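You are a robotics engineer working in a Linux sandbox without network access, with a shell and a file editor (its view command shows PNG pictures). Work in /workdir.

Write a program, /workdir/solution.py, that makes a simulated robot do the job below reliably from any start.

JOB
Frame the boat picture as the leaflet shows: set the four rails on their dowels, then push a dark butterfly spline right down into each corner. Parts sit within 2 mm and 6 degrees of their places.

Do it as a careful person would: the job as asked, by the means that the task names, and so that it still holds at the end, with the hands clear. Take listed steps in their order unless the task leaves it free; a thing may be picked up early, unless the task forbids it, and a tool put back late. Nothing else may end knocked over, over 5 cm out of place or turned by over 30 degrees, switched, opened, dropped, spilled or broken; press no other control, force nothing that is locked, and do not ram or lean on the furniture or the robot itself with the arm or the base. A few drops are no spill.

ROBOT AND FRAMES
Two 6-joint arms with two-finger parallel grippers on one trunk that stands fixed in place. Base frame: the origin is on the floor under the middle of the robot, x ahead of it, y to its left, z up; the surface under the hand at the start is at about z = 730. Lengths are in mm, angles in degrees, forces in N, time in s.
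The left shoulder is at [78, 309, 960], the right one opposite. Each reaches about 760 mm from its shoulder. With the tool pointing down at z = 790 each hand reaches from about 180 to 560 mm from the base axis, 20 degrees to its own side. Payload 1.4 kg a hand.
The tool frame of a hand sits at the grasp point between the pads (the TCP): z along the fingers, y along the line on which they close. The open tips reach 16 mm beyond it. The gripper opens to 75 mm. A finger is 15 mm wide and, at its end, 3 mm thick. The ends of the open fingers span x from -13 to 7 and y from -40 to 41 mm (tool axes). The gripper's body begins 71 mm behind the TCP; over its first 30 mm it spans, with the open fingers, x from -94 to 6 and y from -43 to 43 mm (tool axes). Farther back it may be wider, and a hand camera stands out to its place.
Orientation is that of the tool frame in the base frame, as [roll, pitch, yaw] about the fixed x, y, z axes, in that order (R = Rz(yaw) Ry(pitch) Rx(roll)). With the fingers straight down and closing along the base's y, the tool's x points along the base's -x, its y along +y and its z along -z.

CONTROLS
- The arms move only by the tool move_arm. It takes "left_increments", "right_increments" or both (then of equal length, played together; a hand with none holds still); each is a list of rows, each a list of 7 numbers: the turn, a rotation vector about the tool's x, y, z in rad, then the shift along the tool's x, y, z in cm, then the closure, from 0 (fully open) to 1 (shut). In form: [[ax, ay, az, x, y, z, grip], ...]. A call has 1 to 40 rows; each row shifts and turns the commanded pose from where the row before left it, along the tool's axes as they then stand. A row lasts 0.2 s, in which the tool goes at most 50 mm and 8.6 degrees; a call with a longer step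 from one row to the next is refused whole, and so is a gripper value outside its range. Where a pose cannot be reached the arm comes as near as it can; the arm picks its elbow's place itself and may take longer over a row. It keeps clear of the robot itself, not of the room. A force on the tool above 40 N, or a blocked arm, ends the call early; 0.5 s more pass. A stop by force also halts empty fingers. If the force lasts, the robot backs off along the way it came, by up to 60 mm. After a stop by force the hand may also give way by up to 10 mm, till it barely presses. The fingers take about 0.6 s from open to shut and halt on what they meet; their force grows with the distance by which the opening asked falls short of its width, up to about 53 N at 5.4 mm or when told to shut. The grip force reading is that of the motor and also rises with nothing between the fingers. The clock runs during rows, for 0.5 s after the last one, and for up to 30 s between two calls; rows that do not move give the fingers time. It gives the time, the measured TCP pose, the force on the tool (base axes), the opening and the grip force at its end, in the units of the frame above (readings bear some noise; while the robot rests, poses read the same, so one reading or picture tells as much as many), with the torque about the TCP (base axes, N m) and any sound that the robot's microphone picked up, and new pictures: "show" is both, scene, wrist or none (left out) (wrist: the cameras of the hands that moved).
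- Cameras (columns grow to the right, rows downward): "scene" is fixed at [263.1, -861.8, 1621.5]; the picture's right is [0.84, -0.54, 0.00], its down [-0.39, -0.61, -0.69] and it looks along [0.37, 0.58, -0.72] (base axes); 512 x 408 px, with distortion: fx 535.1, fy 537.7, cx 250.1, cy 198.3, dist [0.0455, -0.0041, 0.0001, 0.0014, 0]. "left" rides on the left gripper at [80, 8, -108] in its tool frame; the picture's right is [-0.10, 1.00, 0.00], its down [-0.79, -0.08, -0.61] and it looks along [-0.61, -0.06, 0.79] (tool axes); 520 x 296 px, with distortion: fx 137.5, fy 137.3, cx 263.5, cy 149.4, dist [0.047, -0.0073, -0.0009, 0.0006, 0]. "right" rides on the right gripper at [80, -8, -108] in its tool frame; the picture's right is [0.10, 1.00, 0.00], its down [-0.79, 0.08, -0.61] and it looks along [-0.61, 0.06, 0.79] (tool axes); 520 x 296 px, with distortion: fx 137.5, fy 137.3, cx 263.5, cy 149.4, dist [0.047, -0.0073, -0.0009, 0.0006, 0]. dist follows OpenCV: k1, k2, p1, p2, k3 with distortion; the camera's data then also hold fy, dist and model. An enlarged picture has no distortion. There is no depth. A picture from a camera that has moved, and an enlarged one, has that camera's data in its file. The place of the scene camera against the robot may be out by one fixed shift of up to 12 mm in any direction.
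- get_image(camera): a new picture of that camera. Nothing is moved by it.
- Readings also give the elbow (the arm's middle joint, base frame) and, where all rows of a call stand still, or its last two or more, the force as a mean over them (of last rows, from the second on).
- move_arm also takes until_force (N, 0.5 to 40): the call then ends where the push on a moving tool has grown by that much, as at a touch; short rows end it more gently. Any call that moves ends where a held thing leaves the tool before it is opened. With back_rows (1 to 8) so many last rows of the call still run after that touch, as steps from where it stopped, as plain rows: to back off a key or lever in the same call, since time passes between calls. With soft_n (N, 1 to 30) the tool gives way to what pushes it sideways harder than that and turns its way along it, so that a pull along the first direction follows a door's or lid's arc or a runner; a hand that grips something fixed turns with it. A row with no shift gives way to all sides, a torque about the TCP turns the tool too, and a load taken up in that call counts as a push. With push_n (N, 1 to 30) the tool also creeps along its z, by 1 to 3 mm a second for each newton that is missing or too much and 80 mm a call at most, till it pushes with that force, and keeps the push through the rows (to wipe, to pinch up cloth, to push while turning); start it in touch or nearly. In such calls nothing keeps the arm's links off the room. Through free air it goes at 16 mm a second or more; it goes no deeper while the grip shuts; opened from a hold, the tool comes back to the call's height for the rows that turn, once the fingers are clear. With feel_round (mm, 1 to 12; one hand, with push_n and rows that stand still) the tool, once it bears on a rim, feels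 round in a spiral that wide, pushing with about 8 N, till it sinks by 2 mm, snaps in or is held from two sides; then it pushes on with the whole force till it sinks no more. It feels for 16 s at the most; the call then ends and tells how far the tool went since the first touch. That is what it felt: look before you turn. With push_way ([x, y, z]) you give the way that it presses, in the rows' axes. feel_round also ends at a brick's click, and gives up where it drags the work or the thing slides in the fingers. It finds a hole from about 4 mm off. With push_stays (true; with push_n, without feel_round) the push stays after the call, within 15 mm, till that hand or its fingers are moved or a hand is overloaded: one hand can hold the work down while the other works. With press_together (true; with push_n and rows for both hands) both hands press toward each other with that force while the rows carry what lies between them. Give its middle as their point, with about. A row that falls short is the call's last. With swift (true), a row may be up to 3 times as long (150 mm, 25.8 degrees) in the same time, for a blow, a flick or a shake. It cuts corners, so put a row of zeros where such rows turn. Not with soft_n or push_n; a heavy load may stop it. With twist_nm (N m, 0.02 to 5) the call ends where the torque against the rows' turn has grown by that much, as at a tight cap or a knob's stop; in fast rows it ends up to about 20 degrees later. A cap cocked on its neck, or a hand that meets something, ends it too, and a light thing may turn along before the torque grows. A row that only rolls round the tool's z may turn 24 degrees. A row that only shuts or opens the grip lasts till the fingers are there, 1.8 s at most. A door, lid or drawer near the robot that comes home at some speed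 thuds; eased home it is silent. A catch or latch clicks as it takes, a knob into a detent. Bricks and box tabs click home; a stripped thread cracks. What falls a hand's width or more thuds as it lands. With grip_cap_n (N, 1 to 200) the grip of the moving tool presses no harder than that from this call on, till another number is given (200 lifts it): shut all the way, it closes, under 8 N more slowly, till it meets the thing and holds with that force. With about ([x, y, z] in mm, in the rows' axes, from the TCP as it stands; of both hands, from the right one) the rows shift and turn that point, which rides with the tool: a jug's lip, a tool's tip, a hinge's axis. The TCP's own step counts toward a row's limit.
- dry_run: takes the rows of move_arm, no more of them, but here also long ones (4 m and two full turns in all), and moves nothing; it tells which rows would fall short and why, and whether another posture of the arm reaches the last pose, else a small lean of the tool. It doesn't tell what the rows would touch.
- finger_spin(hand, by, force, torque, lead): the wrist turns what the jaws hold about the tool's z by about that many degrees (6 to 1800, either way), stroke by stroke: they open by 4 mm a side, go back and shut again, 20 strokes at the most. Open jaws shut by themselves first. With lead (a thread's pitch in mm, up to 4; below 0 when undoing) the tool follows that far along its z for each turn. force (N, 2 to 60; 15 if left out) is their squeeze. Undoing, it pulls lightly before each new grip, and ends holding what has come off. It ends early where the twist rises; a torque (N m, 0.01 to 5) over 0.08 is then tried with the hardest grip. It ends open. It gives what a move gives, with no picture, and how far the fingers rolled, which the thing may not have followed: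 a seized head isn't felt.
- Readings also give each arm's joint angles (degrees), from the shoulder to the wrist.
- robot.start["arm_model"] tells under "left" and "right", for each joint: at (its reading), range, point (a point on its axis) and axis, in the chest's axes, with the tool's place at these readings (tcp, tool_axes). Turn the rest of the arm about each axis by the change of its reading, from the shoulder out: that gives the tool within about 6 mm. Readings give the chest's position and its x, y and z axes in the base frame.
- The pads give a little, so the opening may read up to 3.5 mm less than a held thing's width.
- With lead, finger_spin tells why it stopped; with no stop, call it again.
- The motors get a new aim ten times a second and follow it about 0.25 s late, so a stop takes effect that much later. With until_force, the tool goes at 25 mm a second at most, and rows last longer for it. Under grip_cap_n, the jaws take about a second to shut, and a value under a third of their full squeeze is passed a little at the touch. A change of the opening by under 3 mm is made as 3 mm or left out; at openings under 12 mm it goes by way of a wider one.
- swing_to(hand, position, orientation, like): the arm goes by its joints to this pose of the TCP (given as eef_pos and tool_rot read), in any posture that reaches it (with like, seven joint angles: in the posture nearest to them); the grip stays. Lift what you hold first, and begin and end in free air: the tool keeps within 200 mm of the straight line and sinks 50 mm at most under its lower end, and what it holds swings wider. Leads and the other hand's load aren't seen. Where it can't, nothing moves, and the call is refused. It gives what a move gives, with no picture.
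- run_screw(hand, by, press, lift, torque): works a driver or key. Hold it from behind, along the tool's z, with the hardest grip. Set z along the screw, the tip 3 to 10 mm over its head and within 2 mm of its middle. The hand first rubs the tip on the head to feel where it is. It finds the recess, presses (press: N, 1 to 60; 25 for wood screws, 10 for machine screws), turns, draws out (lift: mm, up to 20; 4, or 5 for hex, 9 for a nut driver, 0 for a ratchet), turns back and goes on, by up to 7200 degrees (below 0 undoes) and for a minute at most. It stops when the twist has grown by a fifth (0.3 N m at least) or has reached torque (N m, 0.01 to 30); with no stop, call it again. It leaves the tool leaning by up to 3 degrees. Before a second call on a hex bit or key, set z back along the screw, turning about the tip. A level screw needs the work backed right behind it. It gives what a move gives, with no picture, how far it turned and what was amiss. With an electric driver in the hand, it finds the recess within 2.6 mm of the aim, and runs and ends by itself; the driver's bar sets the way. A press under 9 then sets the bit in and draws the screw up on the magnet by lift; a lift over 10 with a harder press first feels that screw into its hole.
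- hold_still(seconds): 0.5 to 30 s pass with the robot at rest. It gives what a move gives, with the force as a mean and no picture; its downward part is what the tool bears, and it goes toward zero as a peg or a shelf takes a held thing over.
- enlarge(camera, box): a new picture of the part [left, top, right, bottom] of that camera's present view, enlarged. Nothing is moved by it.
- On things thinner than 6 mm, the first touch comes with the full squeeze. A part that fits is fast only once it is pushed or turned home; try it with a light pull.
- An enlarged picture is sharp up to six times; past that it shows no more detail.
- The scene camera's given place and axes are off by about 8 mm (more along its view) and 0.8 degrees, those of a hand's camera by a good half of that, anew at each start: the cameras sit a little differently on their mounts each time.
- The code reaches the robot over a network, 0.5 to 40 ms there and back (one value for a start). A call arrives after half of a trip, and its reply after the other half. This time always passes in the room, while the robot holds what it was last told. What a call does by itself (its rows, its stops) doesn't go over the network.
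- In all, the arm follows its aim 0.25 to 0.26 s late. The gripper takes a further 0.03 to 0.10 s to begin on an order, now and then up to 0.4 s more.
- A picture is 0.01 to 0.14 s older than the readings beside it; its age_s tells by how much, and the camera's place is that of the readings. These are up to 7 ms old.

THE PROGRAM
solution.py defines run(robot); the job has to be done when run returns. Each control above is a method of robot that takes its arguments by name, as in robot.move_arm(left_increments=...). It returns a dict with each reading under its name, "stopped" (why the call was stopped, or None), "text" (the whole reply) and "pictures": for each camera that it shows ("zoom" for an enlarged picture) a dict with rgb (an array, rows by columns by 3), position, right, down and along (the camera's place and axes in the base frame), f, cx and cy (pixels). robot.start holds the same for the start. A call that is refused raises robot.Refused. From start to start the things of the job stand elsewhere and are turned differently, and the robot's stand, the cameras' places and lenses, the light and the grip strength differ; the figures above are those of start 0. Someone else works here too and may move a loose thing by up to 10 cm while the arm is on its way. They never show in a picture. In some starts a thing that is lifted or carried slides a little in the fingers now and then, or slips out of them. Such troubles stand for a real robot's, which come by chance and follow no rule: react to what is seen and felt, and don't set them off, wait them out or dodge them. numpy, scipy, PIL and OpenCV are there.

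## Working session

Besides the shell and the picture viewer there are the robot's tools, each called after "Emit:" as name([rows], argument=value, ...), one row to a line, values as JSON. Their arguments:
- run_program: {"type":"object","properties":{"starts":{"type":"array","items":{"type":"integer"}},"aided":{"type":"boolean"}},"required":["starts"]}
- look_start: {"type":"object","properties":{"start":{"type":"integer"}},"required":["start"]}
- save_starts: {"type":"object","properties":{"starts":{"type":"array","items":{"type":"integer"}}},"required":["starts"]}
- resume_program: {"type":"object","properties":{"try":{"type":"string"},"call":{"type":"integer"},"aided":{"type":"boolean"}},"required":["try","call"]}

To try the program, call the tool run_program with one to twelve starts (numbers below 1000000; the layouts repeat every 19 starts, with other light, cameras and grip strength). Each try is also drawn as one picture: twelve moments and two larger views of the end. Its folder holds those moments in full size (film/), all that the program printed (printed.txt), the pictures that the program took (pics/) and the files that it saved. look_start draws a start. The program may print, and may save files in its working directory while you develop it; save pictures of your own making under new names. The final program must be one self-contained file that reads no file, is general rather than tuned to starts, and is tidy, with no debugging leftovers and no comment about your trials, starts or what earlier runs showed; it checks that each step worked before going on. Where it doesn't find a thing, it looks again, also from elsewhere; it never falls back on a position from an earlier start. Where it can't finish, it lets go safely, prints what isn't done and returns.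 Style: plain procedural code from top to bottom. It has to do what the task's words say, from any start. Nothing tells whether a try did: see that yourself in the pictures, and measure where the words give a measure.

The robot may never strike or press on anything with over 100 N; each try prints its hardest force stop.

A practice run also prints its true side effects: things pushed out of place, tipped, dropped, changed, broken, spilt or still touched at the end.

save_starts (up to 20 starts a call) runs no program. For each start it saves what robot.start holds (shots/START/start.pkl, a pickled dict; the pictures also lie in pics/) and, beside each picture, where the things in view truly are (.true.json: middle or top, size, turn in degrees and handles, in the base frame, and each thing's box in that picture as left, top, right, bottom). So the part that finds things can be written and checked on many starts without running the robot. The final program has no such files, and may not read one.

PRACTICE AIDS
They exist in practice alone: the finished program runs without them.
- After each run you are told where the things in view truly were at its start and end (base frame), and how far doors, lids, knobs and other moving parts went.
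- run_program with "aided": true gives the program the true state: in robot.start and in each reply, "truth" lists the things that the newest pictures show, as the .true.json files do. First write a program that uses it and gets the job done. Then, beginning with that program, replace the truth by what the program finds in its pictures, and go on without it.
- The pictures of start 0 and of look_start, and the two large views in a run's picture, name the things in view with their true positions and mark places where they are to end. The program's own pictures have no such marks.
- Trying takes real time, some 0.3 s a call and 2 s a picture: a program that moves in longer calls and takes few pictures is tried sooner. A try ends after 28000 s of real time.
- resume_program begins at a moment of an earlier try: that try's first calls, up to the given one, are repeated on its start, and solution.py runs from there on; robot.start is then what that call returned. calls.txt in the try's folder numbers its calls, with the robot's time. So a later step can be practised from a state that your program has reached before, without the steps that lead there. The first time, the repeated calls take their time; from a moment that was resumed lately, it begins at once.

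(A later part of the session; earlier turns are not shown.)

```bash
cd /workdir; ls runs; cat runs/*start5/printed.txt | cut -c1-900
```

```text
002_start2
003_start5
t: 1.0
left_eef_pos: [397.3, 81.4, 851.9]
left_tool_rot: [180.0, -0.5, 151.7]
left_contact_force: [-3.6, 3.9, -0.1]
left_wrist_torque: [0.06, 0.09, 0.03]
left_gripper_width: 74.9
left_finger_force: 0.1
left_joint angles: [32.5, 43.8, 0.0, 73.5, 63.2, 90.0, 4.2]
left_elbow: [231.0, 191.0, 1151.0]
right_eef_pos: [260.1, -87.4, 1011.2]
right_tool_rot: [179.8, 0.4, -179.6]
right_contact_force: [0.7, 1.1, 0.6]
right_wrist_torque: [0.01, -0.04, 0.0]
right_gripper_width: 74.9
right_finger_force: 0.0
right_joint angles: [41.2, 11.4, 0.0, 84.9, 83.3, 90.1, 40.7]
right_elbow: [114.0, -253.0, 1219.0]
chest position: [0.2, -0.1, 960.1]
chest axes: [[1.0, 0.0, 0.0], [0.0, 1.0, 0.0], [0.0, 0.0, 1.0]]
['stopped', 'text', 't', 'left_eef_pos', 'left_tool_rot', 'left_contact_force', 'left_wrist_torque', 'left_gripper_width', 'left_finger_force', 'left_joint angles', 'left_elbow', 'right_eef_pos', 'right_tool_rot', 'right_contact_force', 'right_wrist_torque', 'right_gripper_width', 'right_finger_force', 'right_joint angles', 'right_elbow', 'chest position', 'chest axes', 'pictures']
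hold 2.5 [398.8, 80.7, 851.4] [180.0, -0.1, 150.6] [-5.4, 1.8, 0.5] [32.6, 43.8, 0.0, 73.4, 62.9, 90.0, 3.1] None
zero 3.3 [398.8, 80.6, 851.4] [180.0, -0.1, 150.6] [-5.1, 2.4, 0.5] [32.5, 43.8, 0.0, 73.4, 62.9, 90.0, 3.1] None
zero 4.0 [398.9, 80.6, 851.4] [180.0, -0.1, 150.6] [-4.1, 2.2, -0.2] [32.5, 43.8, 0.0, 73.4, 62.9, 90.0, 3.1] None
ax0 1 4.7 [397.8, 81.7, 849.9] [-180.0, -0.3, 150.6] [2.2, -1.8, 0.7] [32.5, 43.8, 0.0, 74.0, 62.6, 90.0, 3.1] None
ax0 1 5.5 [396.6, 82.4, 848.2] [180.0, -0.5, 150.6] [5.9, -4.3, -0.4] [32.5, 43.7, 0.0, 74.5, 62.3, 90.0, 3.1] None
ax0 1 6.2 [395.4, 83.3, 847.7] [-180.0, -0.5, 150.5] [6.0, -4.3, -0.3] [32.5, 43.4, 0.0, 75.2, 61.9, 90.0, 3.1] None
ax0 1 6.9 [394.0, 84.2, 848.0] [-180.0, -0.5, 150.5] [5.4, -3.6, -1.3] [32.5, 43.0, 0.0, 75.8, 61.8, 90.0, 3.1] None
ax0 1 7.7 [392.6, 85.3, 848.4] [-180.0, -0.5, 150.5] [6.2, -4.1, -0.3] [32.5, 42.6, 0.0, 76.4, 61.6, 90.0, 3.1] None
ax0 1 8.4 [391.8, 85.5, 848.0] [-180.0, -0.5, 150.5] [6.8, -3.5, -0.5] [32.5, 42.4, 0.0, 76.8, 61.3, 90.0, 3.1] None
ax0 1 9.1 [389.7, 86.6, 848.7] [-180.0, -0.5, 150.5] [5.5, -3.5, -0.9] [32.6, 41.8, 0.0, 77.6, 61.1, 90.0, 3.1] None
ax0 1 9.9 [388.4, 86.9, 848.2] [-180.0, -0.5, 150.5] [5.4, -4.5, -0.8] [32.6, 41.6, 0.0, 78.2, 60.8, 90.0, 3.1] None
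ax0 -1 10.6 [389.1, 85.8, 849.2] [180.0, -0.2, 150.4] [-2.4, 2.5, -1.1] [32.7, 41.5, 0.0, 77.9, 60.8, 90.0, 3.1] None
ax0 -1 11.3 [392.3, 84.5, 850.9] [180.0, 0.3, 150.4] [-6.6, 3.3, 0.1] [32.6, 41.6, 0.0, 77.3, 60.8, 90.0, 3.1] None
ax0 -1 12.1 [394.4, 83.7, 851.2] [180.0, 0.5, 150.5] [-5.7, 2.9, -0.9] [32.6, 41.9, 0.0, 76.7, 60.9, 90.0, 3.1] None
ax0 -1 12.8 [396.2, 81.9, 850.6] [-180.0, 0.6, 150.4] [-6.0, 3.8, -0.9] [32.6, 42.5, 0.0, 75.8, 61.1, 90.0, 3.1] None
ax0 -1 13.5 [397.1, 81.8, 850.7] [180.0, 0.5, 150.5] [-6.4, 2.0, 0.5] [32.6, 42.7, 0.0, 75.4, 61.4, 90.0, 3.1] None
ax0 -1 14.3 [398.2, 81.1, 851.1] [180.0, 0.6, 150.5] [-5.5, 3.2, 0.7] [32.6, 42.9, 0.0, 75.0, 61.5, 90.0, 3.1] None
ax0 -1 15.0 [400.3, 80.3, 851.6] [180.0, 0.6, 150.5] [-5.9, 4.8, -1.2] [32.5, 43.4, 0.0, 74.1, 62.0, 90.0, 3.0] None
ax0 -1 15.7 [401.3, 79.7, 851.4] [180.0, 0.6, 150.5] [-6.9, 4.0, -1.1] [32.5, 43.7, 0.0, 73.5, 62.2, 90.0, 3.0] None
ax0 -1 16.5 [402.0, 78.3, 851.1] [180.0, 0.6, 150.4] [-5.9, 3.9, -0.4] [32.6, 44.1, 0.0, 73.0, 62.4, 90.0, 3.0] None
ax0 -1 17.2 [403.8, 77.5, 851.6] [180.0, 0.6, 150.5] [-6.5, 3.5, -0.3] [32.6, 44.5, 0.0, 72.1, 62.8, 90.0, 3.0] None
ax0 -1 17.9 [405.2, 77.0, 852.0] [180.0, 0.6, 150.5] [-6.1, 3.6, 0.1] [32.5, 44.8, 0.0, 71.4, 63.2, 90.0, 3.0] None
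ax0 -1 18.6 [405.9, 76.5, 851.0] [180.0, 0.5, 150.5] [-6.3, 3.0, -0.7] [32.5, 45.2, 0.0, 71.0, 63.3, 90.0, 3.0] None
ax0 -1 19.4 [407.7, 75.6, 851.4] [180.0, 0.6, 150.5] [-7.3, 3.3, -1.0] [32.5, 45.6, 0.0, 70.2, 63.6, 90.0, 3.0] None
ax0 -1 20.1 [408.3, 75.3, 851.4] [180.0, 0.6, 150.5] [-6.7, 3.6, -0.3] [32.5, 45.8, 0.0, 69.8, 63.8, 90.0, 3.0] None
ax0 -1 20.9 [409.8, 74.1, 851.5] [180.0, 0.6, 150.5] [-6.0, 4.6, -0.4] [32.5, 46.3, 0.0, 69.0, 64.1, 90.0, 3.0] None
ax0 -1 21.6 [411.1, 73.3, 851.5] [180.0, 0.6, 150.5] [-7.2, 4.4, -1.2] [32.5, 46.7, 0.0, 68.3, 64.4, 90.0, 3.0] None
ax0 1 22.3 [410.8, 73.6, 851.5] [180.0, 0.5, 150.5] [2.0, -0.6, 1.3] [32.5, 46.6, 0.0, 68.4, 64.5, 90.0, 3.0] None
ax0 1 23.0 [408.0, 75.2, 849.6] [-180.0, -0.1, 150.5] [4.7, -3.9, 0.6] [32.5, 46.5, 0.0, 69.1, 64.4, 90.0, 3.0] None
ax0 1 23.8 [405.3, 77.0, 848.5] [180.0, -0.5, 150.5] [6.2, -5.3, -0.6] [32.5, 46.3, 0.0, 69.9, 64.4, 90.0, 3.0] None
ax0 1 24.5 [404.8, 77.6, 848.7] [180.0, -0.5, 150.5] [7.3, -4.3, -0.8] [32.5, 46.1, 0.0, 70.2, 64.3, 90.0, 3.0] None
ax0 1 25.2 [402.3, 79.2, 848.9] [180.0, -0.5, 150.5] [6.4, -4.1, -0.1] [32.5, 45.4, 0.0, 71.4, 63.8, 90.0, 3.0] None
ax0 1 26.1 [402.1, 79.5, 849.1] [180.0, -0.5, 150.5] [6.6, -4.4, -0.5] [32.5, 45.2, 0.0, 71.6, 63.6, 90.0, 3.0] None
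ax0 1 26.8 [399.5, 80.2, 848.7] [-180.0, -0.5, 150.4] [6.6, -4.7, -0.4] [32.6, 44.6, 0.0, 72.8, 63.2, 90.0, 3.0] None
ax0 1 27.5 [397.9, 81.5, 848.3] [-180.0, -0.6, 150.5] [6.4, -4.7, -0.8] [32.6, 44.2, 0.0, 73.6, 62.8, 90.0, 3.0] None
ax1 1 28.3 [398.8, 82.0, 848.3] [-180.0, -0.5, 150.5] [4.2, -3.5, -0.7] [32.4, 44.2, 0.0, 73.6, 62.7, 90.0, 3.0] None
ax1 1 29.0 [399.6, 83.4, 848.3] [-180.0, -0.5, 150.5] [3.7, -3.3, -1.5] [32.2, 44.2, 0.0, 73.6, 62.7, 90.0, 2.7] None
ax1 1 29.7 [400.4, 84.0, 848.2] [-180.0, -0.4, 150.5] [4.0, -3.2, 0.4] [32.1, 44.2, 0.0, 73.6, 62.6, 90.0, 2.6] None
ax1 1 30.5 [401.2, 85.7, 848.1] [-180.0, -0.4, 150.5] [2.4, -1.7, -0.8] [31.9, 44.2, 0.0, 73.6, 62.6, 90.0, 2.3] None
ax1 1 31.2 [402.2, 87.1, 848.3] [180.0, -0.4, 150.4] [0.8, -1.4, -1.0] [31.7, 44.2, 0.0, 73.6, 62.7, 90.0, 2.1] None
ax1 1 31.9 [402.1, 88.7, 847.7] [180.0, -0.5, 150.5] [5.9, -4.1, -0.9] [31.5, 44.1, 0.0, 73.9, 62.5, 90.0, 1.9] None
ax1 1 32.7 [403.2, 90.2, 847.9] [180.0, -0.5, 150.5] [3.3, -2.0, -1.6] [31.3, 44.1, 0.0, 73.9, 62.5, 90.0, 1.8] None
ax1 1 33.4 [404.0, 91.4, 847.8] [180.0, -0.5, 150.5] [2.2, -1.0, -1.4] [31.0, 44.1, 0.0, 73.9, 62.5, 90.0, 1.6] None
ax1 -1 34.1 [403.6, 90.0, 848.4] [180.0, -0.4, 150.3] [-0.2, -1.3, -2.8] [31.3, 44.1, 0.0, 73.8, 62.6, 90.0, 1.6] None
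ax1 -1 34.9 [403.8, 89.2, 848.4] [-180.0, -0.3, 150.2] [-0.6, 0.4, -2.3] [31.3, 44.1, 0.0, 73.7, 62.5, 90.0, 1.6] None
ax1 -1 35.6 [403.5, 88.3, 848.8] [-180.0, -0.2, 150.1] [1.3, 0.2, -1.7] [31.5, 44.1, 0.0, 73.6, 62.5, 90.0, 1.6] None
ax1 -1 36.3 [402.5, 86.8, 849.0] [180.0, -0.2, 149.9] [-0.9, 0.2, -0.8] [31.7, 44.1, 0.0, 73.6, 62.6, 90.0, 1.6] None
ax1 -1 37.0 [402.0, 85.9, 848.8] [180.0, -0.2, 149.8] [2.2, -0.4, -1.0] [31.9, 44.1, 0.0, 73.6, 62.5, 90.0, 1.6] None
ax1 -1 37.8 [401.4, 84.4, 848.9] [180.0, -0.2, 149.6] [0.5, -0.1, 0.4] [32.1, 44.1, 0.0, 73.6, 62.5, 90.0, 1.7] None
ax1 -1 38.5 [400.4, 82.7, 848.9] [180.0, -0.2, 149.6] [0.1, 0.2, -1.2] [32.3, 44.1, 0.0, 73.6, 62.5, 90.0, 2.0] None
ax1 -1 39.2 [399.5, 81.3, 849.0] [180.0, -0.2, 149.6] [-0.3, 0.6, -1.9] [32.5, 44.1, 0.0, 73.6, 62.5, 90.0, 2.2] None
ax1 -1 40.0 [398.6, 80.1, 848.8] [180.0, -0.2, 149.6] [1.0, -1.1, 0.4] [32.7, 44.1, 0.0, 73.6, 62.5, 90.0, 2.3] None
ax1 -1 40.7 [397.9, 78.8, 849.0] [180.0, -0.2, 149.6] [-0.7, 1.2, 0.1] [32.9, 44.1, 0.0, 73.5, 62.5, 90.0, 2.5] None
ax1 -1 41.4 [397.7, 78.4, 848.9] [180.0, -0.2, 149.6] [1.1, -0.2, 0.0] [33.0, 44.1, 0.0, 73.6, 62.5, 90.0, 2.6] None
ax1 -1 42.2 [398.1, 75.6, 850.3] [180.0, 0.2, 149.6] [0.1, 1.0, 1.0] [33.3, 44.1, 0.0, 73.2, 62.6, 90.0, 2.8] None
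ax1 -1 42.9 [397.3, 74.5, 850.2] [180.0, 0.1, 149.6] [-3.6, 2.5, -1.1] [33.4, 44.1, 0.0, 73.2, 62.6, 90.0, 3.0] None
ax1 -1 43.6 [396.3, 72.9, 850.2] [180.0, 0.1, 149.6] [-3.7, 3.4, -0.8] [33.7, 44.1, 0.0, 73.1, 62.6, 90.0, 3.3] None
ax1 -1 44.4 [395.8, 72.1, 850.2] [180.0, 0.2, 149.6] [-3.1, 2.6, -0.8] [33.8, 44.1, 0.0, 73.1, 62.6, 90.0, 3.4] None
ax1 -1 45.1 [395.4, 71.0, 850.2] [180.0, 0.2, 149.6] [-4.2, 3.3, -0.9] [33.9, 44.2, 0.0, 73.1, 62.6, 90.0, 3.5] None
ax1 1 45.8 [395.7, 71.4, 850.2] [180.0, 0.2, 149.7] [-3.2, 2.7, -1.2] [33.9, 44.1, 0.0, 73.1, 62.6, 90.0, 3.6] None
ax1 1 46.6 [395.9, 72.0, 849.9] [-180.0, 0.2, 149.8] [-2.8, 2.2, -1.0] [33.8, 44.1, 0.0, 73.1, 62.6, 90.0, 3.6] None
ax1 1 47.3 [395.9, 73.4, 849.9] [-180.0, 0.1, 149.9] [-1.5, 0.2, 0.4] [33.6, 44.1, 0.0, 73.3, 62.6, 90.0, 3.5] None
ax1 1 48.0 [396.9, 74.6, 849.7] [180.0, 0.1, 150.1] [1.7, -1.8, 0.4] [33.4, 44.1, 0.0, 73.3, 62.5, 90.0, 3.5] None
ax1 1 48.8 [397.2, 75.1, 849.7] [180.0, 0.1, 150.2] [2.2, -1.8, 0.9] [33.3, 44.1, 0.0, 73.3, 62.5, 90.0, 3.5] None
ax1 1 49.5 [397.8, 76.4, 849.8] [180.0, 0.1, 150.4] [2.3, -2.2, 1.4] [33.1, 44.1, 0.0, 73.3, 62.5, 90.0, 3.5] None
ax1 1 50.2 [398.9, 77.7, 849.8] [180.0, 0.1, 150.5] [2.6, -2.1, 0.0] [32.9, 44.1, 0.0, 73.3, 62.5, 90.0, 3.4] None
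ax1 1 51.0 [399.4, 79.1, 849.8] [180.0, 0.1, 150.5] [3.1, -1.8, 1.3] [32.7, 44.1, 0.0, 73.3, 62.5, 90.0, 3.2] None
ax2 1 51.7 [399.5, 79.8, 849.3] [180.0, 0.0, 150.5] [2.6, -2.1, 0.6] [32.6, 44.1, 0.0, 73.4, 62.5, 90.0, 3.1] None
ax2 1 52.4 [399.3, 79.9, 848.9] [-180.0, -0.1, 150.5] [-0.7, 0.5, 0.4] [32.6, 44.1, 0.0, 73.4, 62.5, 90.0, 3.1] None
ax2 1 53.2 [398.3, 80.4, 846.7] [-180.0, -0.2, 150.5] [2.1, -1.8, 1.9] [32.6, 44.1, 0.0, 74.0, 62.1, 90.0, 3.1] None
ax2 1 53.9 [398.7, 80.2, 846.1] [-180.0, -0.1, 150.5] [1.0, -2.4, 1.5] [32.6, 44.1, 0.0, 74.2, 61.8, 90.0, 3.1] None
ax2 1 54.6 [398.9, 79.9, 844.9] [-180.0, 0.1, 150.5] [-1.2, 0.0, 1.5] [32.6, 44.2, 0.0, 74.3, 61.5, 90.0, 3.1] None
ax2 1 55.4 [399.0, 79.9, 844.0] [-180.0, 0.0, 150.5] [-1.5, 0.3, 0.7] [32.6, 44.3, 0.0, 74.3, 61.4, 90.0, 3.1] None
ax2 1 56.2 [399.7, 80.1, 842.5] [-180.0, 0.1, 150.5] [-0.1, 0.0, 1.8] [32.5, 44.4, 0.0, 74.5, 61.0, 90.0, 3.0] None
ax2 1 57.1 [399.7, 80.4, 839.7] [-180.0, 0.1, 150.5] [-1.5, 0.2, 1.4] [32.6, 44.5, 0.0, 74.9, 60.4, 90.0, 3.1] None
ax2 -1 57.9 [400.1, 80.2, 839.8] [-180.0, 0.2, 150.5] [-6.5, 3.4, 0.1] [32.6, 44.6, 0.0, 74.8, 60.5, 90.0, 3.1] None
ax2 -1 58.6 [400.0, 80.1, 840.1] [-180.0, 0.2, 150.5] [-3.8, 2.0, 0.2] [32.6, 44.5, 0.0, 74.8, 60.5, 90.0, 3.1] None
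ax2 -1 59.3 [400.1, 78.7, 841.3] [-180.0, 0.3, 150.4] [-2.6, 1.6, -0.8] [32.7, 44.5, 0.0, 74.6, 60.6, 90.0, 3.1] None
ax2 -1 60.0 [400.8, 78.8, 842.7] [-180.0, 0.3, 150.4] [-4.7, 3.0, -1.1] [32.7, 44.5, 0.0, 74.2, 61.0, 90.0, 3.1] None
ax2 -1 60.8 [399.9, 79.5, 843.5] [180.0, 0.1, 150.4] [-0.7, -0.2, -2.2] [32.6, 44.5, 0.0, 74.1, 61.3, 90.0, 3.0] None
ax2 -1 61.5 [400.1, 79.7, 844.6] [180.0, 0.1, 150.4] [-1.8, 0.6, -2.2] [32.6, 44.4, 0.0, 73.9, 61.6, 90.0, 3.0] None
ax2 -1 62.2 [400.1, 79.7, 845.7] [180.0, 0.0, 150.4] [0.1, -0.4, -2.1] [32.6, 44.4, 0.0, 73.7, 61.9, 90.0, 3.0] None
ax2 -1 63.0 [400.0, 79.8, 846.6] [-180.0, 0.0, 150.5] [0.6, -0.6, -2.2] [32.6, 44.4, 0.0, 73.5, 62.1, 90.0, 3.0] None
ax2 -1 63.7 [400.4, 79.6, 848.6] [-180.0, 0.0, 150.5] [0.4, -1.2, -2.7] [32.6, 44.3, 0.0, 73.3, 62.4, 90.0, 3.0] None
ax2 -1 64.4 [400.1, 79.8, 849.4] [-180.0, 0.0, 150.5] [0.5, -0.5, -3.0] [32.6, 44.2, 0.0, 73.2, 62.7, 90.0, 3.0] None
ax2 -1 65.2 [399.9, 80.2, 850.6] [-180.0, -0.1, 150.5] [-0.1, -0.3, -2.8] [32.6, 44.1, 0.0, 73.1, 62.9, 90.0, 3.0] None
ax2 -1 65.9 [399.9, 80.2, 852.6] [-180.0, -0.1, 150.5] [0.0, -0.1, -2.3] [32.6, 44.0, 0.0, 72.9, 63.2, 90.0, 3.0] None
ax2 -1 66.6 [400.4, 80.0, 855.0] [-180.0, 0.1, 150.5] [3.1, -2.1, -0.6] [32.6, 43.8, 0.0, 72.5, 63.6, 90.0, 3.0] None
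ax2 -1 67.4 [400.2, 79.9, 856.0] [-180.0, 0.0, 150.5] [-0.2, -0.3, -3.2] [32.6, 43.9, 0.0, 72.3, 63.8, 90.0, 3.0] None
ax2 -1 68.1 [400.2, 80.0, 856.7] [-180.0, -0.1, 150.5] [-0.1, 0.1, -1.3] [32.6, 43.8, 0.0, 72.2, 64.1, 90.0, 3.0] None
ax2 -1 68.8 [400.3, 80.1, 857.4] [-180.0, -0.1, 150.5] [-0.2, -1.2, -2.4] [32.5, 43.8, 0.0, 72.0, 64.3, 90.0, 3.0] None
ax2 1 69.6 [400.3, 80.1, 857.3] [-180.0, -0.1, 150.5] [5.0, -3.5, -1.0] [32.5, 43.8, 0.0, 72.1, 64.2, 90.0, 3.0] None
ax2 1 70.3 [400.1, 80.2, 857.0] [-180.0, -0.1, 150.5] [5.3, -3.4, -0.1] [32.5, 43.8, 0.0, 72.1, 64.2, 90.0, 3.0] None
ax2 1 71.0 [398.9, 80.9, 855.9] [-180.0, -0.4, 150.5] [5.8, -3.2, 0.9] [32.5, 43.8, 0.0, 72.4, 64.1, 90.0, 3.0] None
ax2 1 71.8 [399.2, 80.9, 855.6] [-180.0, -0.3, 150.5] [1.7, -0.1, 0.0] [32.5, 43.8, 0.0, 72.4, 64.1, 90.0, 3.0] None
ax2 1 72.5 [398.8, 80.9, 854.5] [-180.0, -0.3, 150.5] [4.1, -2.7, 1.0] [32.5, 43.8, 0.0, 72.8, 63.7, 90.0, 3.0] None
ax2 1 73.2 [399.0, 80.5, 853.4] [-180.0, -0.2, 150.4] [-2.4, 0.7, 0.2] [32.6, 43.8, 0.0, 72.9, 63.5, 90.0, 3.0] None
ax2 1 74.0 [398.9, 80.7, 853.0] [180.0, -0.2, 150.5] [3.3, -1.9, 0.8] [32.6, 43.8, 0.0, 73.1, 63.3, 90.0, 3.0] None
ax2 1 74.7 [398.9, 80.7, 851.3] [180.0, -0.1, 150.5] [0.9, -1.5, 2.1] [32.5, 43.9, 0.0, 73.4, 62.8, 90.0, 3.0] None
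t: 74.7
left_eef_pos: [398.9, 80.7, 851.3]
left_tool_rot: [180.0, -0.1, 150.5]
left_contact_force: [0.9, -1.5, 2.1]
left_wrist_torque: [0.05, 0.03, 0.05]
left_gripper_width: 74.9
left_finger_force: 0.1
left_joint angles: [32.5, 43.9, 0.0, 73.4, 62.8, 90.0, 3.0]
left_elbow: [231.1, 191.1, 1149.9]
right_eef_pos: [260.0, -87.1, 1011.0]
right_tool_rot: [179.8, 0.4, -179.5]
right_contact_force: [0.6, -0.3, 0.3]
right_wrist_torque: [-0.04, 0.02, 0.02]
right_gripper_width: 74.9
right_finger_force: 0.1
right_joint angles: [41.2, 11.4, 0.0, 84.9, 83.3, 90.1, 40.7]
right_elbow: [113.9, -252.1, 1219.1]
left joints allow a turn about the tool's z of: [120.0, -120.0]
chest position: [0.2, -0.1, 960.1]
chest axes: [[1.0, 0.0, 0.0], [0.0, 1.0, 0.0], [0.0, 0.0, 1.0]]
{'stopped': None, 'text': 'left hand would fall short: row 1 (row 1: joint 4 at its end (1 is at the shoulder); short by 229.0 mm and 0.0 degrees; no clear posture reaches the last pose from here)', 'left hand would fall short': 'row 1 (row 1: joint 4 at its end (1 is at the shoulder); short by 229.0 mm and 0.0 degrees; no clear posture reaches the last pose from here)', 'pictures': {}}
taken (296, 520, 3)
2.02 times; it has an f, cx and cy of its own {'position': array([333.7, 127.3, 959.5]), 'right': array([0.58, 0.82, 0.  ]), 'down': array([ 0.65, -0.46,  0.61]), 'along': array([ 0.5 , -0.35, -0.79]), 'f': 277.5, 'cx': 266.7, 'cy': 150.0, 'age_s': 0.027, 'rgb': (295, 520, 3)}
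1.51 times; it has an f, cx and cy of its own {'position': array([333.7, 127.2, 959.5]), 'right': array([0.58, 0.82, 0.  ]), 'down': array([ 0.65, -0.46,  0.61]), 'along': array([ 0.5 , -0.35, -0.79]), 'f': 207.1, 'cx': 257.8, 'cy': 146.4, 'age_s': 0.024, 'rgb': (295, 520, 3)}
```

```bash
cd /workdir; cat > xlib.py <<'E'
import numpy as np, cv2, pickle, time
from scipy.spatial.transform import Rotation as Ro
np.set_printoptions(precision=2,suppress=True,linewidth=160)
def Rx(a): return Ro.from_euler('x',a,degrees=True).as_matrix()
def Ry(a): return Ro.from_euler('y',a,degrees=True).as_matrix()
def Rz(a): return Ro.from_euler('z',a,degrees=True).as_matrix()
def pose(R,p):
    T=np.eye(4);T[:3,:3]=R;T[:3,3]=p;return T
def inv(T): return pose(T[:3,:3].T,-T[:3,:3].T@T[:3,3])
SG={'left':-1,'right':1}
def base(h): return np.array([60,-300*SG[h],960.])
def fk(h,q):
    s=SG[h]
    R=Rz(s*q[0]);p=base(h)+R@[20,0,0]
    R=R@Ry(q[1]);p=p+R@[0,0,264]
    R=R@Ry(q[3]);p=p+R@[-60,0,245]
    R=R@Ry(q[4]);p=p+R@[0,0,74]
    R=R@Rx(s*(q[5]-90))@Rz(s*q[6]);p=p+R@[44,0,166.3]
    return pose(R,p)
def ik(h,T):
    s=SG[h];R=T[:3,:3];W=T[:3,3]-R@[44,0,166.3]-base(h)
    a=np.degrees(np.arctan2(W[1],W[0]))
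    M=Rz(-a)@R
    ph,be,ga=Ro.from_matrix(M).as_euler('YXZ',degrees=True)
    ph%=360
    u=np.hypot(W[0],W[1])-20-74*np.sin(np.radians(ph));v=W[2]-74*np.cos(np.radians(ph))
    L=np.hypot(60,245);d=np.hypot(u,v)
    c=(d*d-264**2-L*L)/(2*264*L)
    if c>1: return None
    e=np.arccos(c)
    q2=np.degrees(np.arctan2(u,v)-np.arctan2(L*np.sin(e),264+L*np.cos(e)))
    q4=np.degrees(e+np.arctan2(60,245))
    return np.array([s*a,q2,0,q4,ph-q2-q4,90+s*be,s*ga])
def toolT(r,h): return pose(Ro.from_euler('xyz',r[h+'_tool_rot'],degrees=True).as_matrix(),r[h+'_eef_pos'])
def down(yaw,p,pitch=0,roll=0):
    "tool x points along yaw; pitch>0 points the fingers toward -x of tool"
    return pose(Rz(yaw)@Rx(180)@Ry(-pitch)@Rx(roll),p)
def camT(pic): return pose(np.array([pic['right'],pic['down'],pic['along']]).T,pic['position'])
class Log:
    def __init__(s,robot):
        s.r=robot;s.log=[('start',{},robot.start)];s.last=robot.start;s.cmd={h:toolT(robot.start,h) for h in SG};s.g={h:0. for h in SG}
    def call(s,name,**k):
        r=getattr(s.r,name)(**k);s.log.append((name,k,r))
        if 't' in r: s.last=r
        return r
    def save(s): pickle.dump(s.log,open('log.pkl','wb'))
    def swing(s,h,T):
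        r=s.call('swing_to',hand=h,position=[float(x) for x in T[:3,3]],orientation=[float(x) for x in Ro.from_matrix(T[:3,:3]).as_euler('xyz',degrees=True)])
        s.cmd[h]=T.copy();return r
    def rows(s,h,T,step=25,ang=6,n=None):
        A=s.cmd[h];rv=Ro.from_matrix(A[:3,:3].T@T[:3,:3]).as_rotvec();d=T[:3,3]-A[:3,3]
        n=n or int(max(1,np.ceil(np.linalg.norm(d)/step),np.ceil(np.degrees(np.linalg.norm(rv))/ang)))
        out=[]
        for i in range(n):
            R=A[:3,:3]@Ro.from_rotvec(rv*i/n).as_matrix()
            out.append([float(x) for x in (*(rv/n),*(R.T@d/n/10),s.g[h])])
        return out
    def go(s,h,T,step=25,ang=6,still=1,n=None,**k):
        rows=s.rows(h,T,step,ang,n)+[[0.]*6+[s.g[h]]]*still
        for i in range(0,len(rows),40):
            r=s.call('move_arm',**{h+'_increments':rows[i:i+40]},**k)
        s.cmd[h]=T.copy();return r
    def grip(s,h,g,still=2,**k):
        s.g[h]=float(g);return s.call('move_arm',**{h+'_increments':[[0.]*6+[float(g)]]*(1+still)},**k)
    def zoom(s,h,c=(263,149),k=2):
        w,hh=260/k,148/k
        x=min(max(c[0],w),520-w);y=min(max(c[1],hh),296-hh)
        return s.call('enlarge',camera=h,box=[int(round(v)) for v in(x-w,y-hh,x+w,y+hh)])['pictures']['zoom']
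    def rep(s,tag,h):
        r=s.last;print(tag,r['t'],r[h+'_eef_pos'],r[h+'_tool_rot'],'F',r[h+'_contact_force'],'w',r[h+'_gripper_width'],r['stopped'])
E
cat > e2.py <<'E'
def run(robot):
    L=Log(robot);h='left'
    try:
        for yaw,p,pitch in [(180,(470,19,850),10),(150,(470,40,850),10),(90,(500,70,850),0),(60,(480,70,840),0),(225,(440,0,840),10),(150,(450,60,800),0),(150,(450,60,900),0),(150,(500,20,850),25),(150,(400,90,850),0),(90,(440,70,790),0),(230,(420,60,790),0)]:
            T=down(yaw,p,pitch);print(ik(h,T))
            L.go(h,T,still=3);L.rep('a',h);print(L.last[h+'_joint angles'])
            L.zoom(h,k=1.5)
            L.zoom(h,k=3,c=(263,130))
        L.zoom(h,k=6,c=(263,130))
        L.go(h,down(180,(420,200,850)))
        for yaw,p,pitch in [(226,(416,203,790),0),(136,(416,203,790),0),(187,(470,390,790),0),(187,(420,385,780),0)]:
            T=down(yaw,p,pitch);print(ik(h,T))
            L.go(h,T,still=3);L.rep('b',h)
            L.zoom(h,k=1.5)
            L.zoom(h,k=6,c=(263,130))
        L.grip(h,0.8);L.zoom(h,k=3)
        L.grip(h,1);L.zoom(h,k=3);L.zoom(h,k=1)
    finally: L.save()
E
cat xlib.py e2.py > solution.py; python3 -c "
from xlib import *
q=[32.5, 43.9, 0.0, 73.4, 62.8, 80.0, 33.0]
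for h in SG: print(ik(h,fk(h,q)))
print(fk('left',[32.5, 43.9, 0.0, 73.4, 62.8, 90.0, 3.0]))
for yaw,p,pitch in [(180,(470,19,850),10),(150,(470,40,850),10),(90,(500,70,850),0),(60,(480,70,840),0),(225,(440,0,840),10),(150,(450,60,800),0),(150,(450,60,900),0),(150,(500,20,850),25),(150,(400,90,850),0),(90,(440,70,790),0),(230,(420,60,790),0)]: print(ik('left',down(yaw,p,pitch)),down(yaw,p,pitch)[:3,2])
"
```

```text
[32.5 43.9  0.  73.4 62.8 80.  33. ]
[32.5 43.9  0.  73.4 62.8 80.  33. ]
[[ -0.87   0.49  -0.   399.43]
 [  0.49   0.87   0.    81.03]
 [  0.     0.    -1.   850.95]
 [  0.     0.     0.     1.  ]]
[33.51 58.89  0.   45.27 67.48 95.5  33.1 ] [ 0.17  0.   -0.98]
[32.31 54.72  0.   53.18 62.11 90.4   2.28] [ 0.15 -0.09 -0.98]
[ 31.91  71.61   0.    21.4   86.98  90.   -58.09] [ 0. -0. -1.]
[ 33.97  52.93   0.    59.69  67.38  90.   -86.03] [ 0. -0. -1.]
[36.6  54.03  0.   56.49 68.01 99.89 81.47] [ 0.12  0.12 -0.98]
[31.47 62.13  0.   51.47 66.4  90.    1.47] [ 0.  0. -1.]
[31.47 64.94  0.   23.07 91.99 90.    1.47] [ 0.  0. -1.]
[32.62 47.1   0.   68.87 39.06 91.11  2.38] [ 0.37 -0.21 -0.91]
[31.53 42.82  0.   75.48 61.7  90.    1.53] [ 0.  0. -1.]
[ 35.79  53.36   0.    70.65  56.    90.   -54.21] [ 0. -0. -1.]
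[27.98 46.89  0.   82.75 50.36 90.   77.98] [-0.  0. -1.]
```

```bash
cd /workdir; sed -i 's/(150,(450,60,900),0)/(150,(450,60,900),12)/' e2.py; cat xlib.py e2.py > solution.py
```

```text
(no output)
```

Emit:
run_program(starts=[5])

```text
start 5: the program ran to its end; ended at 54 s after 52 calls; force stops 0; side effects: none; picture: runs/004_start5/film.png
truly, at the start (base frame, mm): boat picture middle [516.0, 19.0, 744.0], turned -90.0 degrees; long rail middle [646.0, 333.0, 746.0], turned 59.0 degrees; short rail middle [488.0, 391.0, 746.0], turned -173.0 degrees; butterfly spline middle [437.0, 295.0, 751.0], turned -23.0 degrees; butterfly spline middle [416.0, 203.0, 751.0], turned 46.0 degrees; long rail middle [604.0, -277.0, 746.0], turned 90.0 degrees; short rail middle [529.0, -267.0, 746.0], turned 93.0 degrees; butterfly spline middle [424.0, -181.0, 751.0], turned 69.0 degrees; butterfly spline middle [454.0, -297.0, 751.0], turned -5.0 degrees; left rail board middle [523.0, 297.0, 734.0], turned -96.0 degrees; right rail board middle [524.0, -277.0, 734.0], turned -90.0 degrees
truly, at the end (base frame, mm): boat picture middle [516.0, 19.0, 744.0], turned -90.0 degrees; long rail middle [646.0, 333.0, 746.0], turned 59.0 degrees; short rail middle [488.0, 391.0, 746.0], turned -173.0 degrees; butterfly spline middle [437.0, 295.0, 751.0], turned -23.0 degrees; butterfly spline middle [416.0, 203.0, 751.0], turned 46.0 degrees; long rail middle [604.0, -277.0, 746.0], turned 90.0 degrees; short rail middle [529.0, -267.0, 746.0], turned 93.0 degrees; butterfly spline middle [424.0, -181.0, 751.0], turned 69.0 degrees; butterfly spline middle [454.0, -297.0, 751.0], turned -5.0 degrees; left rail board middle [523.0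, 297.0, 734.0], turned -96.0 degrees; right rail board middle [524.0, -277.0, 734.0], turned -90.0 degrees
[33.51 58.89  0.   45.27 67.48 95.5  33.1 ]
a 3.0 [470.2, 17.9, 850.4] [-179.3, 10.2, 179.4] F [-7.1, 6.9, -0.6] w 74.9 None
[33.4, 58.3, 0.0, 46.4, 66.3, 94.9, 32.4]
[32.31 54.72  0.   53.18 62.11 90.4   2.28]
a 5.1 [467.6, 42.5, 846.8] [179.6, 9.4, 150.4] F [-1.5, -0.3, -1.7] w 74.9 None
[32.4, 54.6, 0.0, 54.2, 61.9, 90.9, 2.7]
[ 31.91  71.61   0.    21.4   86.98  90.   -58.09]
a 8.5 [500.8, 68.4, 851.3] [179.9, 0.6, 90.3] F [-4.4, 2.3, 1.0] w 74.9 None
[31.9, 72.1, 0.0, 20.0, 87.5, 89.6, -57.8]
[ 33.97  52.93   0.    59.69  67.38  90.   -86.03]
a 10.7 [477.3, 70.9, 837.6] [-179.5, 0.3, 60.7] F [7.8, -5.0, -0.1] w 74.9 None
[33.9, 53.1, 0.0, 60.0, 67.5, 89.6, -85.4]
[36.6  54.03  0.   56.49 68.01 99.89 81.47]
a 17.5 [438.5, 1.0, 837.8] [179.7, 9.5, -135.6] F [7.5, -6.0, 0.6] w 74.9 None
[36.4, 54.0, 0.0, 57.0, 67.7, 99.4, 80.8]
[31.47 62.13  0.   51.47 66.4  90.    1.47]
a 21.3 [452.0, 60.7, 800.1] [179.6, 0.4, 150.6] F [2.1, -1.5, 1.3] w 74.9 None
[31.4, 62.1, 0.0, 51.5, 66.1, 90.4, 1.9]
[31.58 42.68  0.   63.33 62.   90.33  1.54]
a 23.3 [450.8, 62.2, 896.6] [179.9, 11.4, 150.5] F [5.4, -3.3, -0.1] w 74.9 None
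[31.3, 43.4, 0.0, 62.9, 62.3, 90.5, 1.8]
[32.62 47.1   0.   68.87 39.06 91.11  2.38]
a 25.3 [498.7, 21.2, 851.5] [-179.9, 24.8, 149.7] F [1.5, -1.1, 1.9] w 74.9 None
[32.5, 46.8, 0.0, 69.0, 39.5, 90.8, 2.0]
[31.53 42.82  0.   75.48 61.7  90.    1.53]
a 27.4 [400.5, 90.2, 847.9] [179.7, 0.4, 150.2] F [4.9, -5.2, -0.9] w 74.9 None
[31.6, 42.6, 0.0, 76.4, 60.7, 90.4, 1.8]
[ 35.79  53.36   0.    70.65  56.    90.   -54.21]
a 30.8 [440.9, 71.8, 791.1] [-180.0, -0.3, 90.6] F [1.0, -0.4, 1.2] w 74.9 None
[35.6, 53.4, 0.0, 70.4, 56.4, 90.2, -53.8]
[27.98 46.89  0.   82.75 50.36 90.   77.98]
a 36.8 [417.6, 60.8, 786.9] [179.4, 0.1, -130.6] F [5.2, -5.1, -1.0] w 74.9 None
[28.1, 47.2, 0.0, 82.8, 50.5, 90.2, 77.6]
[ 9.6  37.67  0.   99.44 42.89 90.   55.6 ]
b 42.2 [415.6, 203.4, 791.3] [179.8, 0.3, -134.6] F [-0.3, 0.4, 1.0] w 74.9 None
[ 18.21  40.64   0.    94.15  45.21  90.   -25.79]
b 46.4 [414.4, 204.4, 788.5] [180.0, -0.7, 136.5] F [2.0, 0.7, -1.3] w 74.9 None
[-11.87  52.18   0.    72.86  54.95  90.    -4.87]
b 49.4 [471.3, 392.1, 790.9] [179.6, 0.6, -173.3] F [-6.8, -1.9, 0.7] w 74.9 None
[-12.62  42.84   0.    92.82  44.34  90.    -5.62]
b 51.1 [418.7, 385.8, 777.9] [179.7, -0.5, -172.6] F [5.0, 0.3, -1.8] w 74.9 None
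```

```bash
cd /workdir; cat > sheet.py <<'E'
import sys,glob,cv2,numpy as np
def sheet(ims,cols,out,labels=None,scale=1):
    H=max(i.shape[0] for i in ims);W=max(i.shape[1] for i in ims)
    L=[]
    for k,i in enumerate(ims):
        o=np.zeros((H,W,3),np.uint8);o[:i.shape[0],:i.shape[1]]=i
        if labels: cv2.putText(o,str(labels[k]),(3,14),0,0.5,(0,255,255),1)
        L.append(o)
    while len(L)%cols: L.append(L[0]*0)
    S=np.vstack([np.hstack(L[i:i+cols]) for i in range(0,len(L),cols)])
    if scale!=1: S=cv2.resize(S,None,fx=scale,fy=scale,interpolation=cv2.INTER_AREA if scale<1 else cv2.INTER_CUBIC)
    cv2.imwrite(out,S)
if __name__=='__main__':
    d=glob.glob(f'runs/{int(sys.argv[1]):03d}_*')[0]
    f=sorted(glob.glob(d+'/pics/*.png'))
    f=[x for x in f if '/000_' not in x]
    idx=eval(sys.argv[2]);cols=int(sys.argv[3]);sc=float(sys.argv[4]) if len(sys.argv)>4 else 1
    idx=[i for i in idx if i<len(f)]
    sheet([cv2.imread(f[i]) for i in idx],cols,'v/a.png',[f'{i} '+f[i].split('/')[-1][:-4] for i in idx],sc)
    print(len(f))
E
python3 sheet.py 4 "range(0,22,2)" 3; ls runs/004*
```

```text
34
calls.txt
film
film.png
log.pkl
pics
printed.txt
solution.py
```

View /workdir/v/a.png

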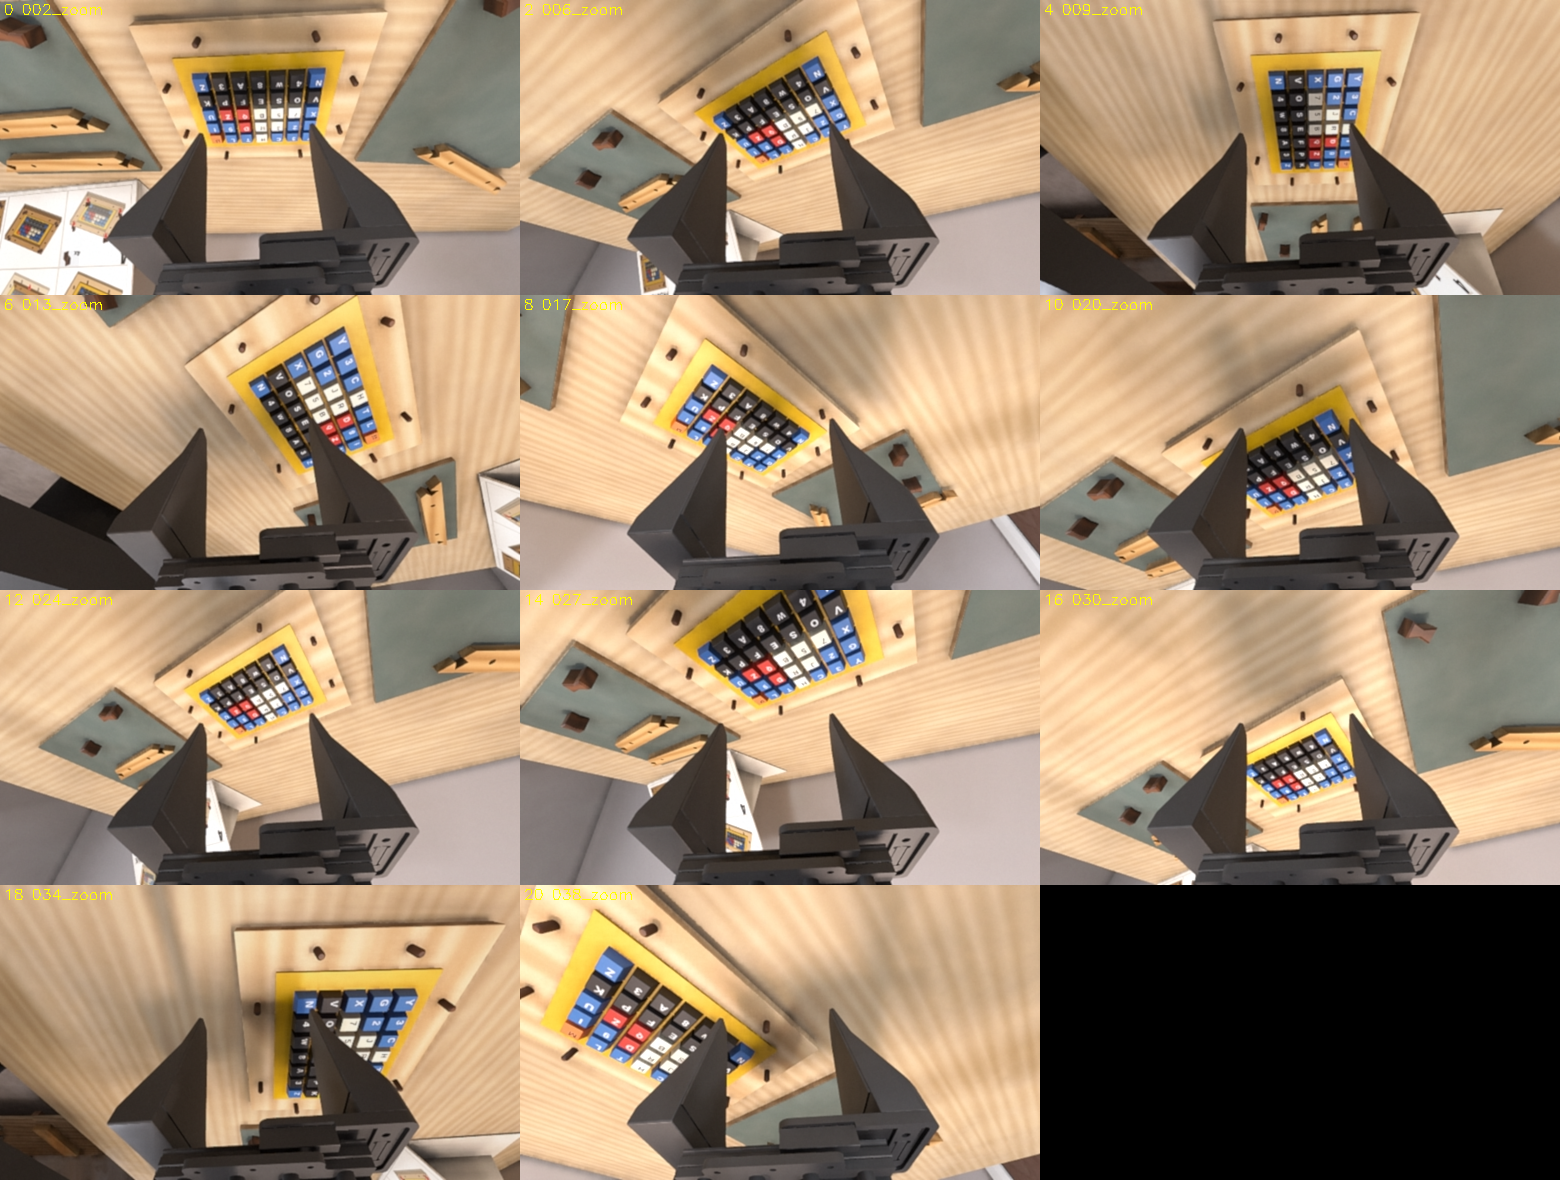

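```bash
cd /workdir; python3 sheet.py 4 "range(22,34)" 3
```

```text
34
```

View /workdir/v/a.png

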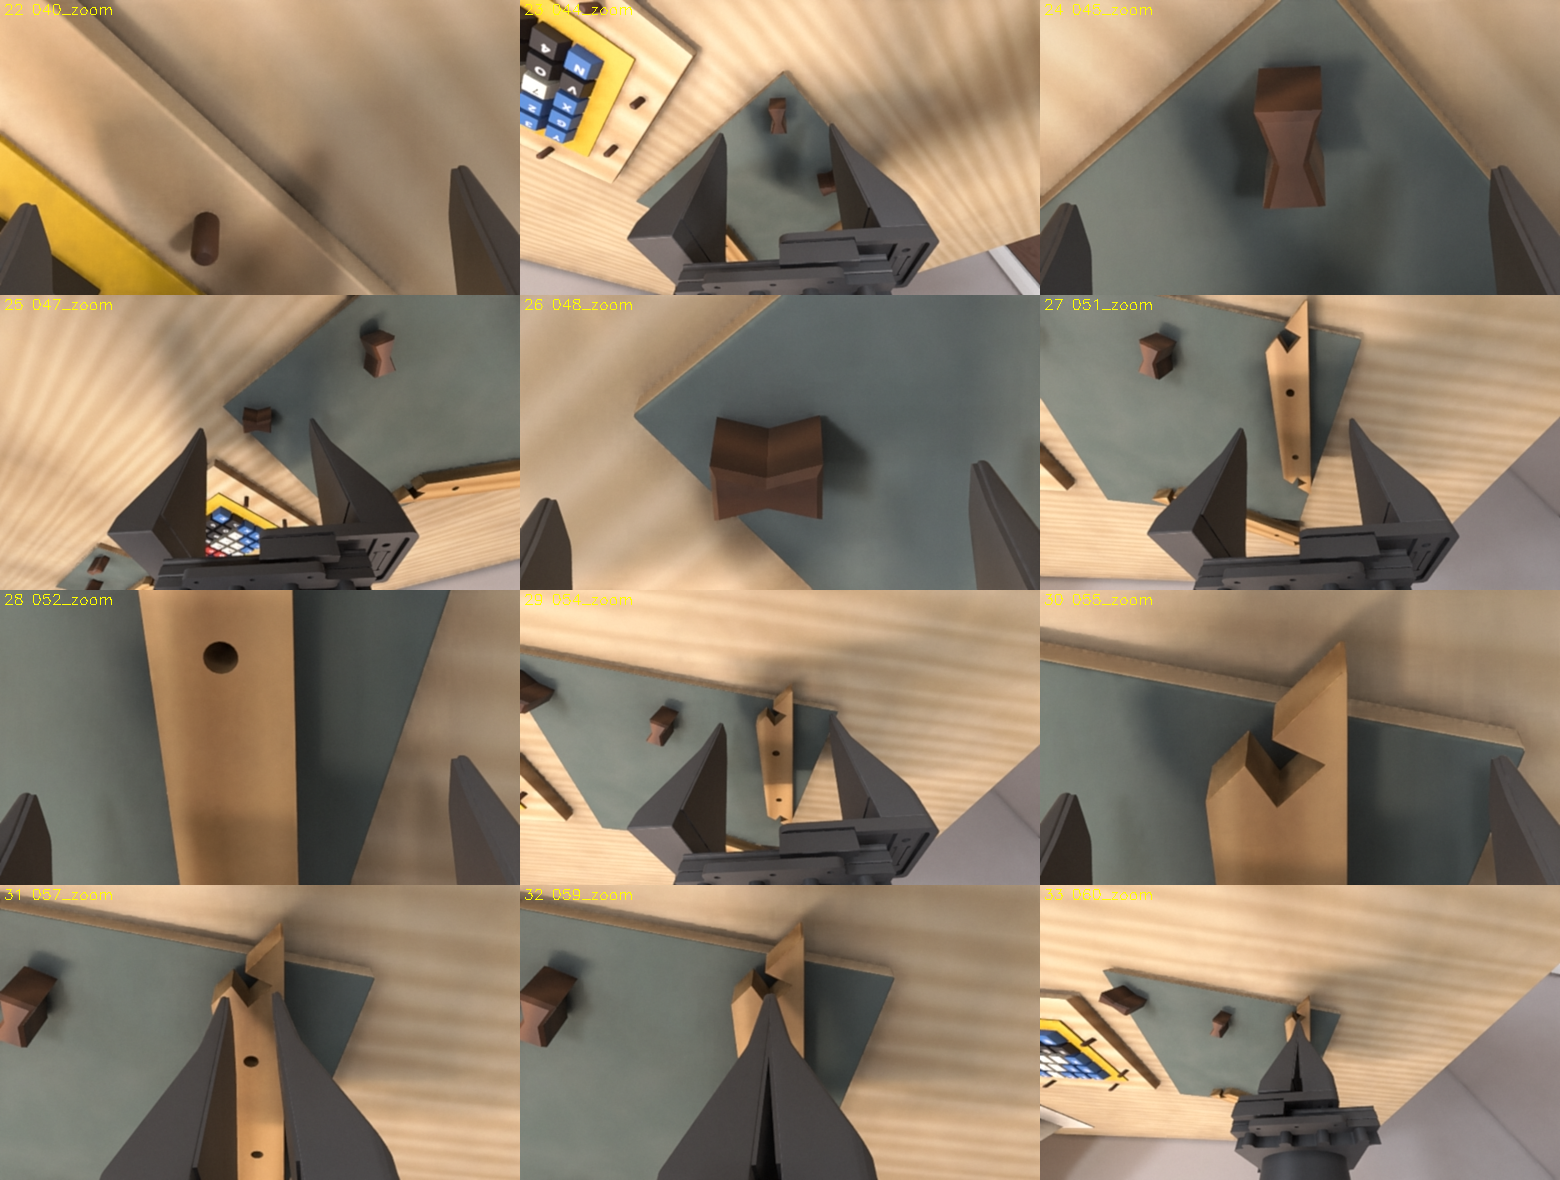

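```bash
cd /workdir; cat > g1.py <<'E'
from xlib import *
import json
def load(p):
    j=json.load(open(p+'.json'));j['rgb']=cv2.imread(p+'.png')[...,::-1];return j
def K(p): return np.array([[p['f'],0,p['cx']],[0,p['f'],p['cy']],[0,0,1.]])
def ortho(pic,Tco,z,hx,hy,s):
    H=K(pic)@np.c_[Tco[:3,0],Tco[:3,1],Tco[:3,3]+z*Tco[:3,2]]@np.array([[1/s,0,-hx],[0,-1/s,hy],[0,0,1]])
    return cv2.warpPerspective(pic['rgb'],H,(int(2*hx*s),int(2*hy*s)),flags=cv2.INTER_CUBIC|cv2.WARP_INVERSE_MAP)
if __name__=='__main__':
    p=load('runs/002_start2/pics/008_zoom')
    uv=np.array([(1571,605),(1933,529),(2001,805),(1632,889)],float)-(1536,512)
    X=np.array([(-110,91),(110,91),(110,-91),(-110,-91)],float)
    H=cv2.findHomography(uv,X)[0]
    q=np.array([(1626,637),(1894,578),(1941,769),(1666,830),(1670,607),(1841,569),(1930,618),(1955,720),(1897,805),(1722,845),(1631,792),(1611,689)],float)-(1536,512)
    print(cv2.perspectiveTransform(q[None],H)[0])
    p=load('runs/002_start2/pics/010_zoom')
    Tc=camT(p);To=pose(Rz(-88),[548,-194,746])
    o=ortho(p,inv(Tc)@To,7,130,130,5)
    cv2.imwrite('v/a.png',o[...,::-1])
E
python3 g1.py
```

```text
[[-82.64  63.69]
 [ 80.02  64.98]
 [ 80.46 -60.66]
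 [-83.88 -60.2 ]
 [-53.7   76.64]
 [ 50.3   77.83]
 [ 95.4   34.79]
 [ 95.45 -32.38]
 [ 50.22 -76.61]
 [-54.3  -76.86]
 [-98.88 -32.46]
 [-97.58  33.36]]
```

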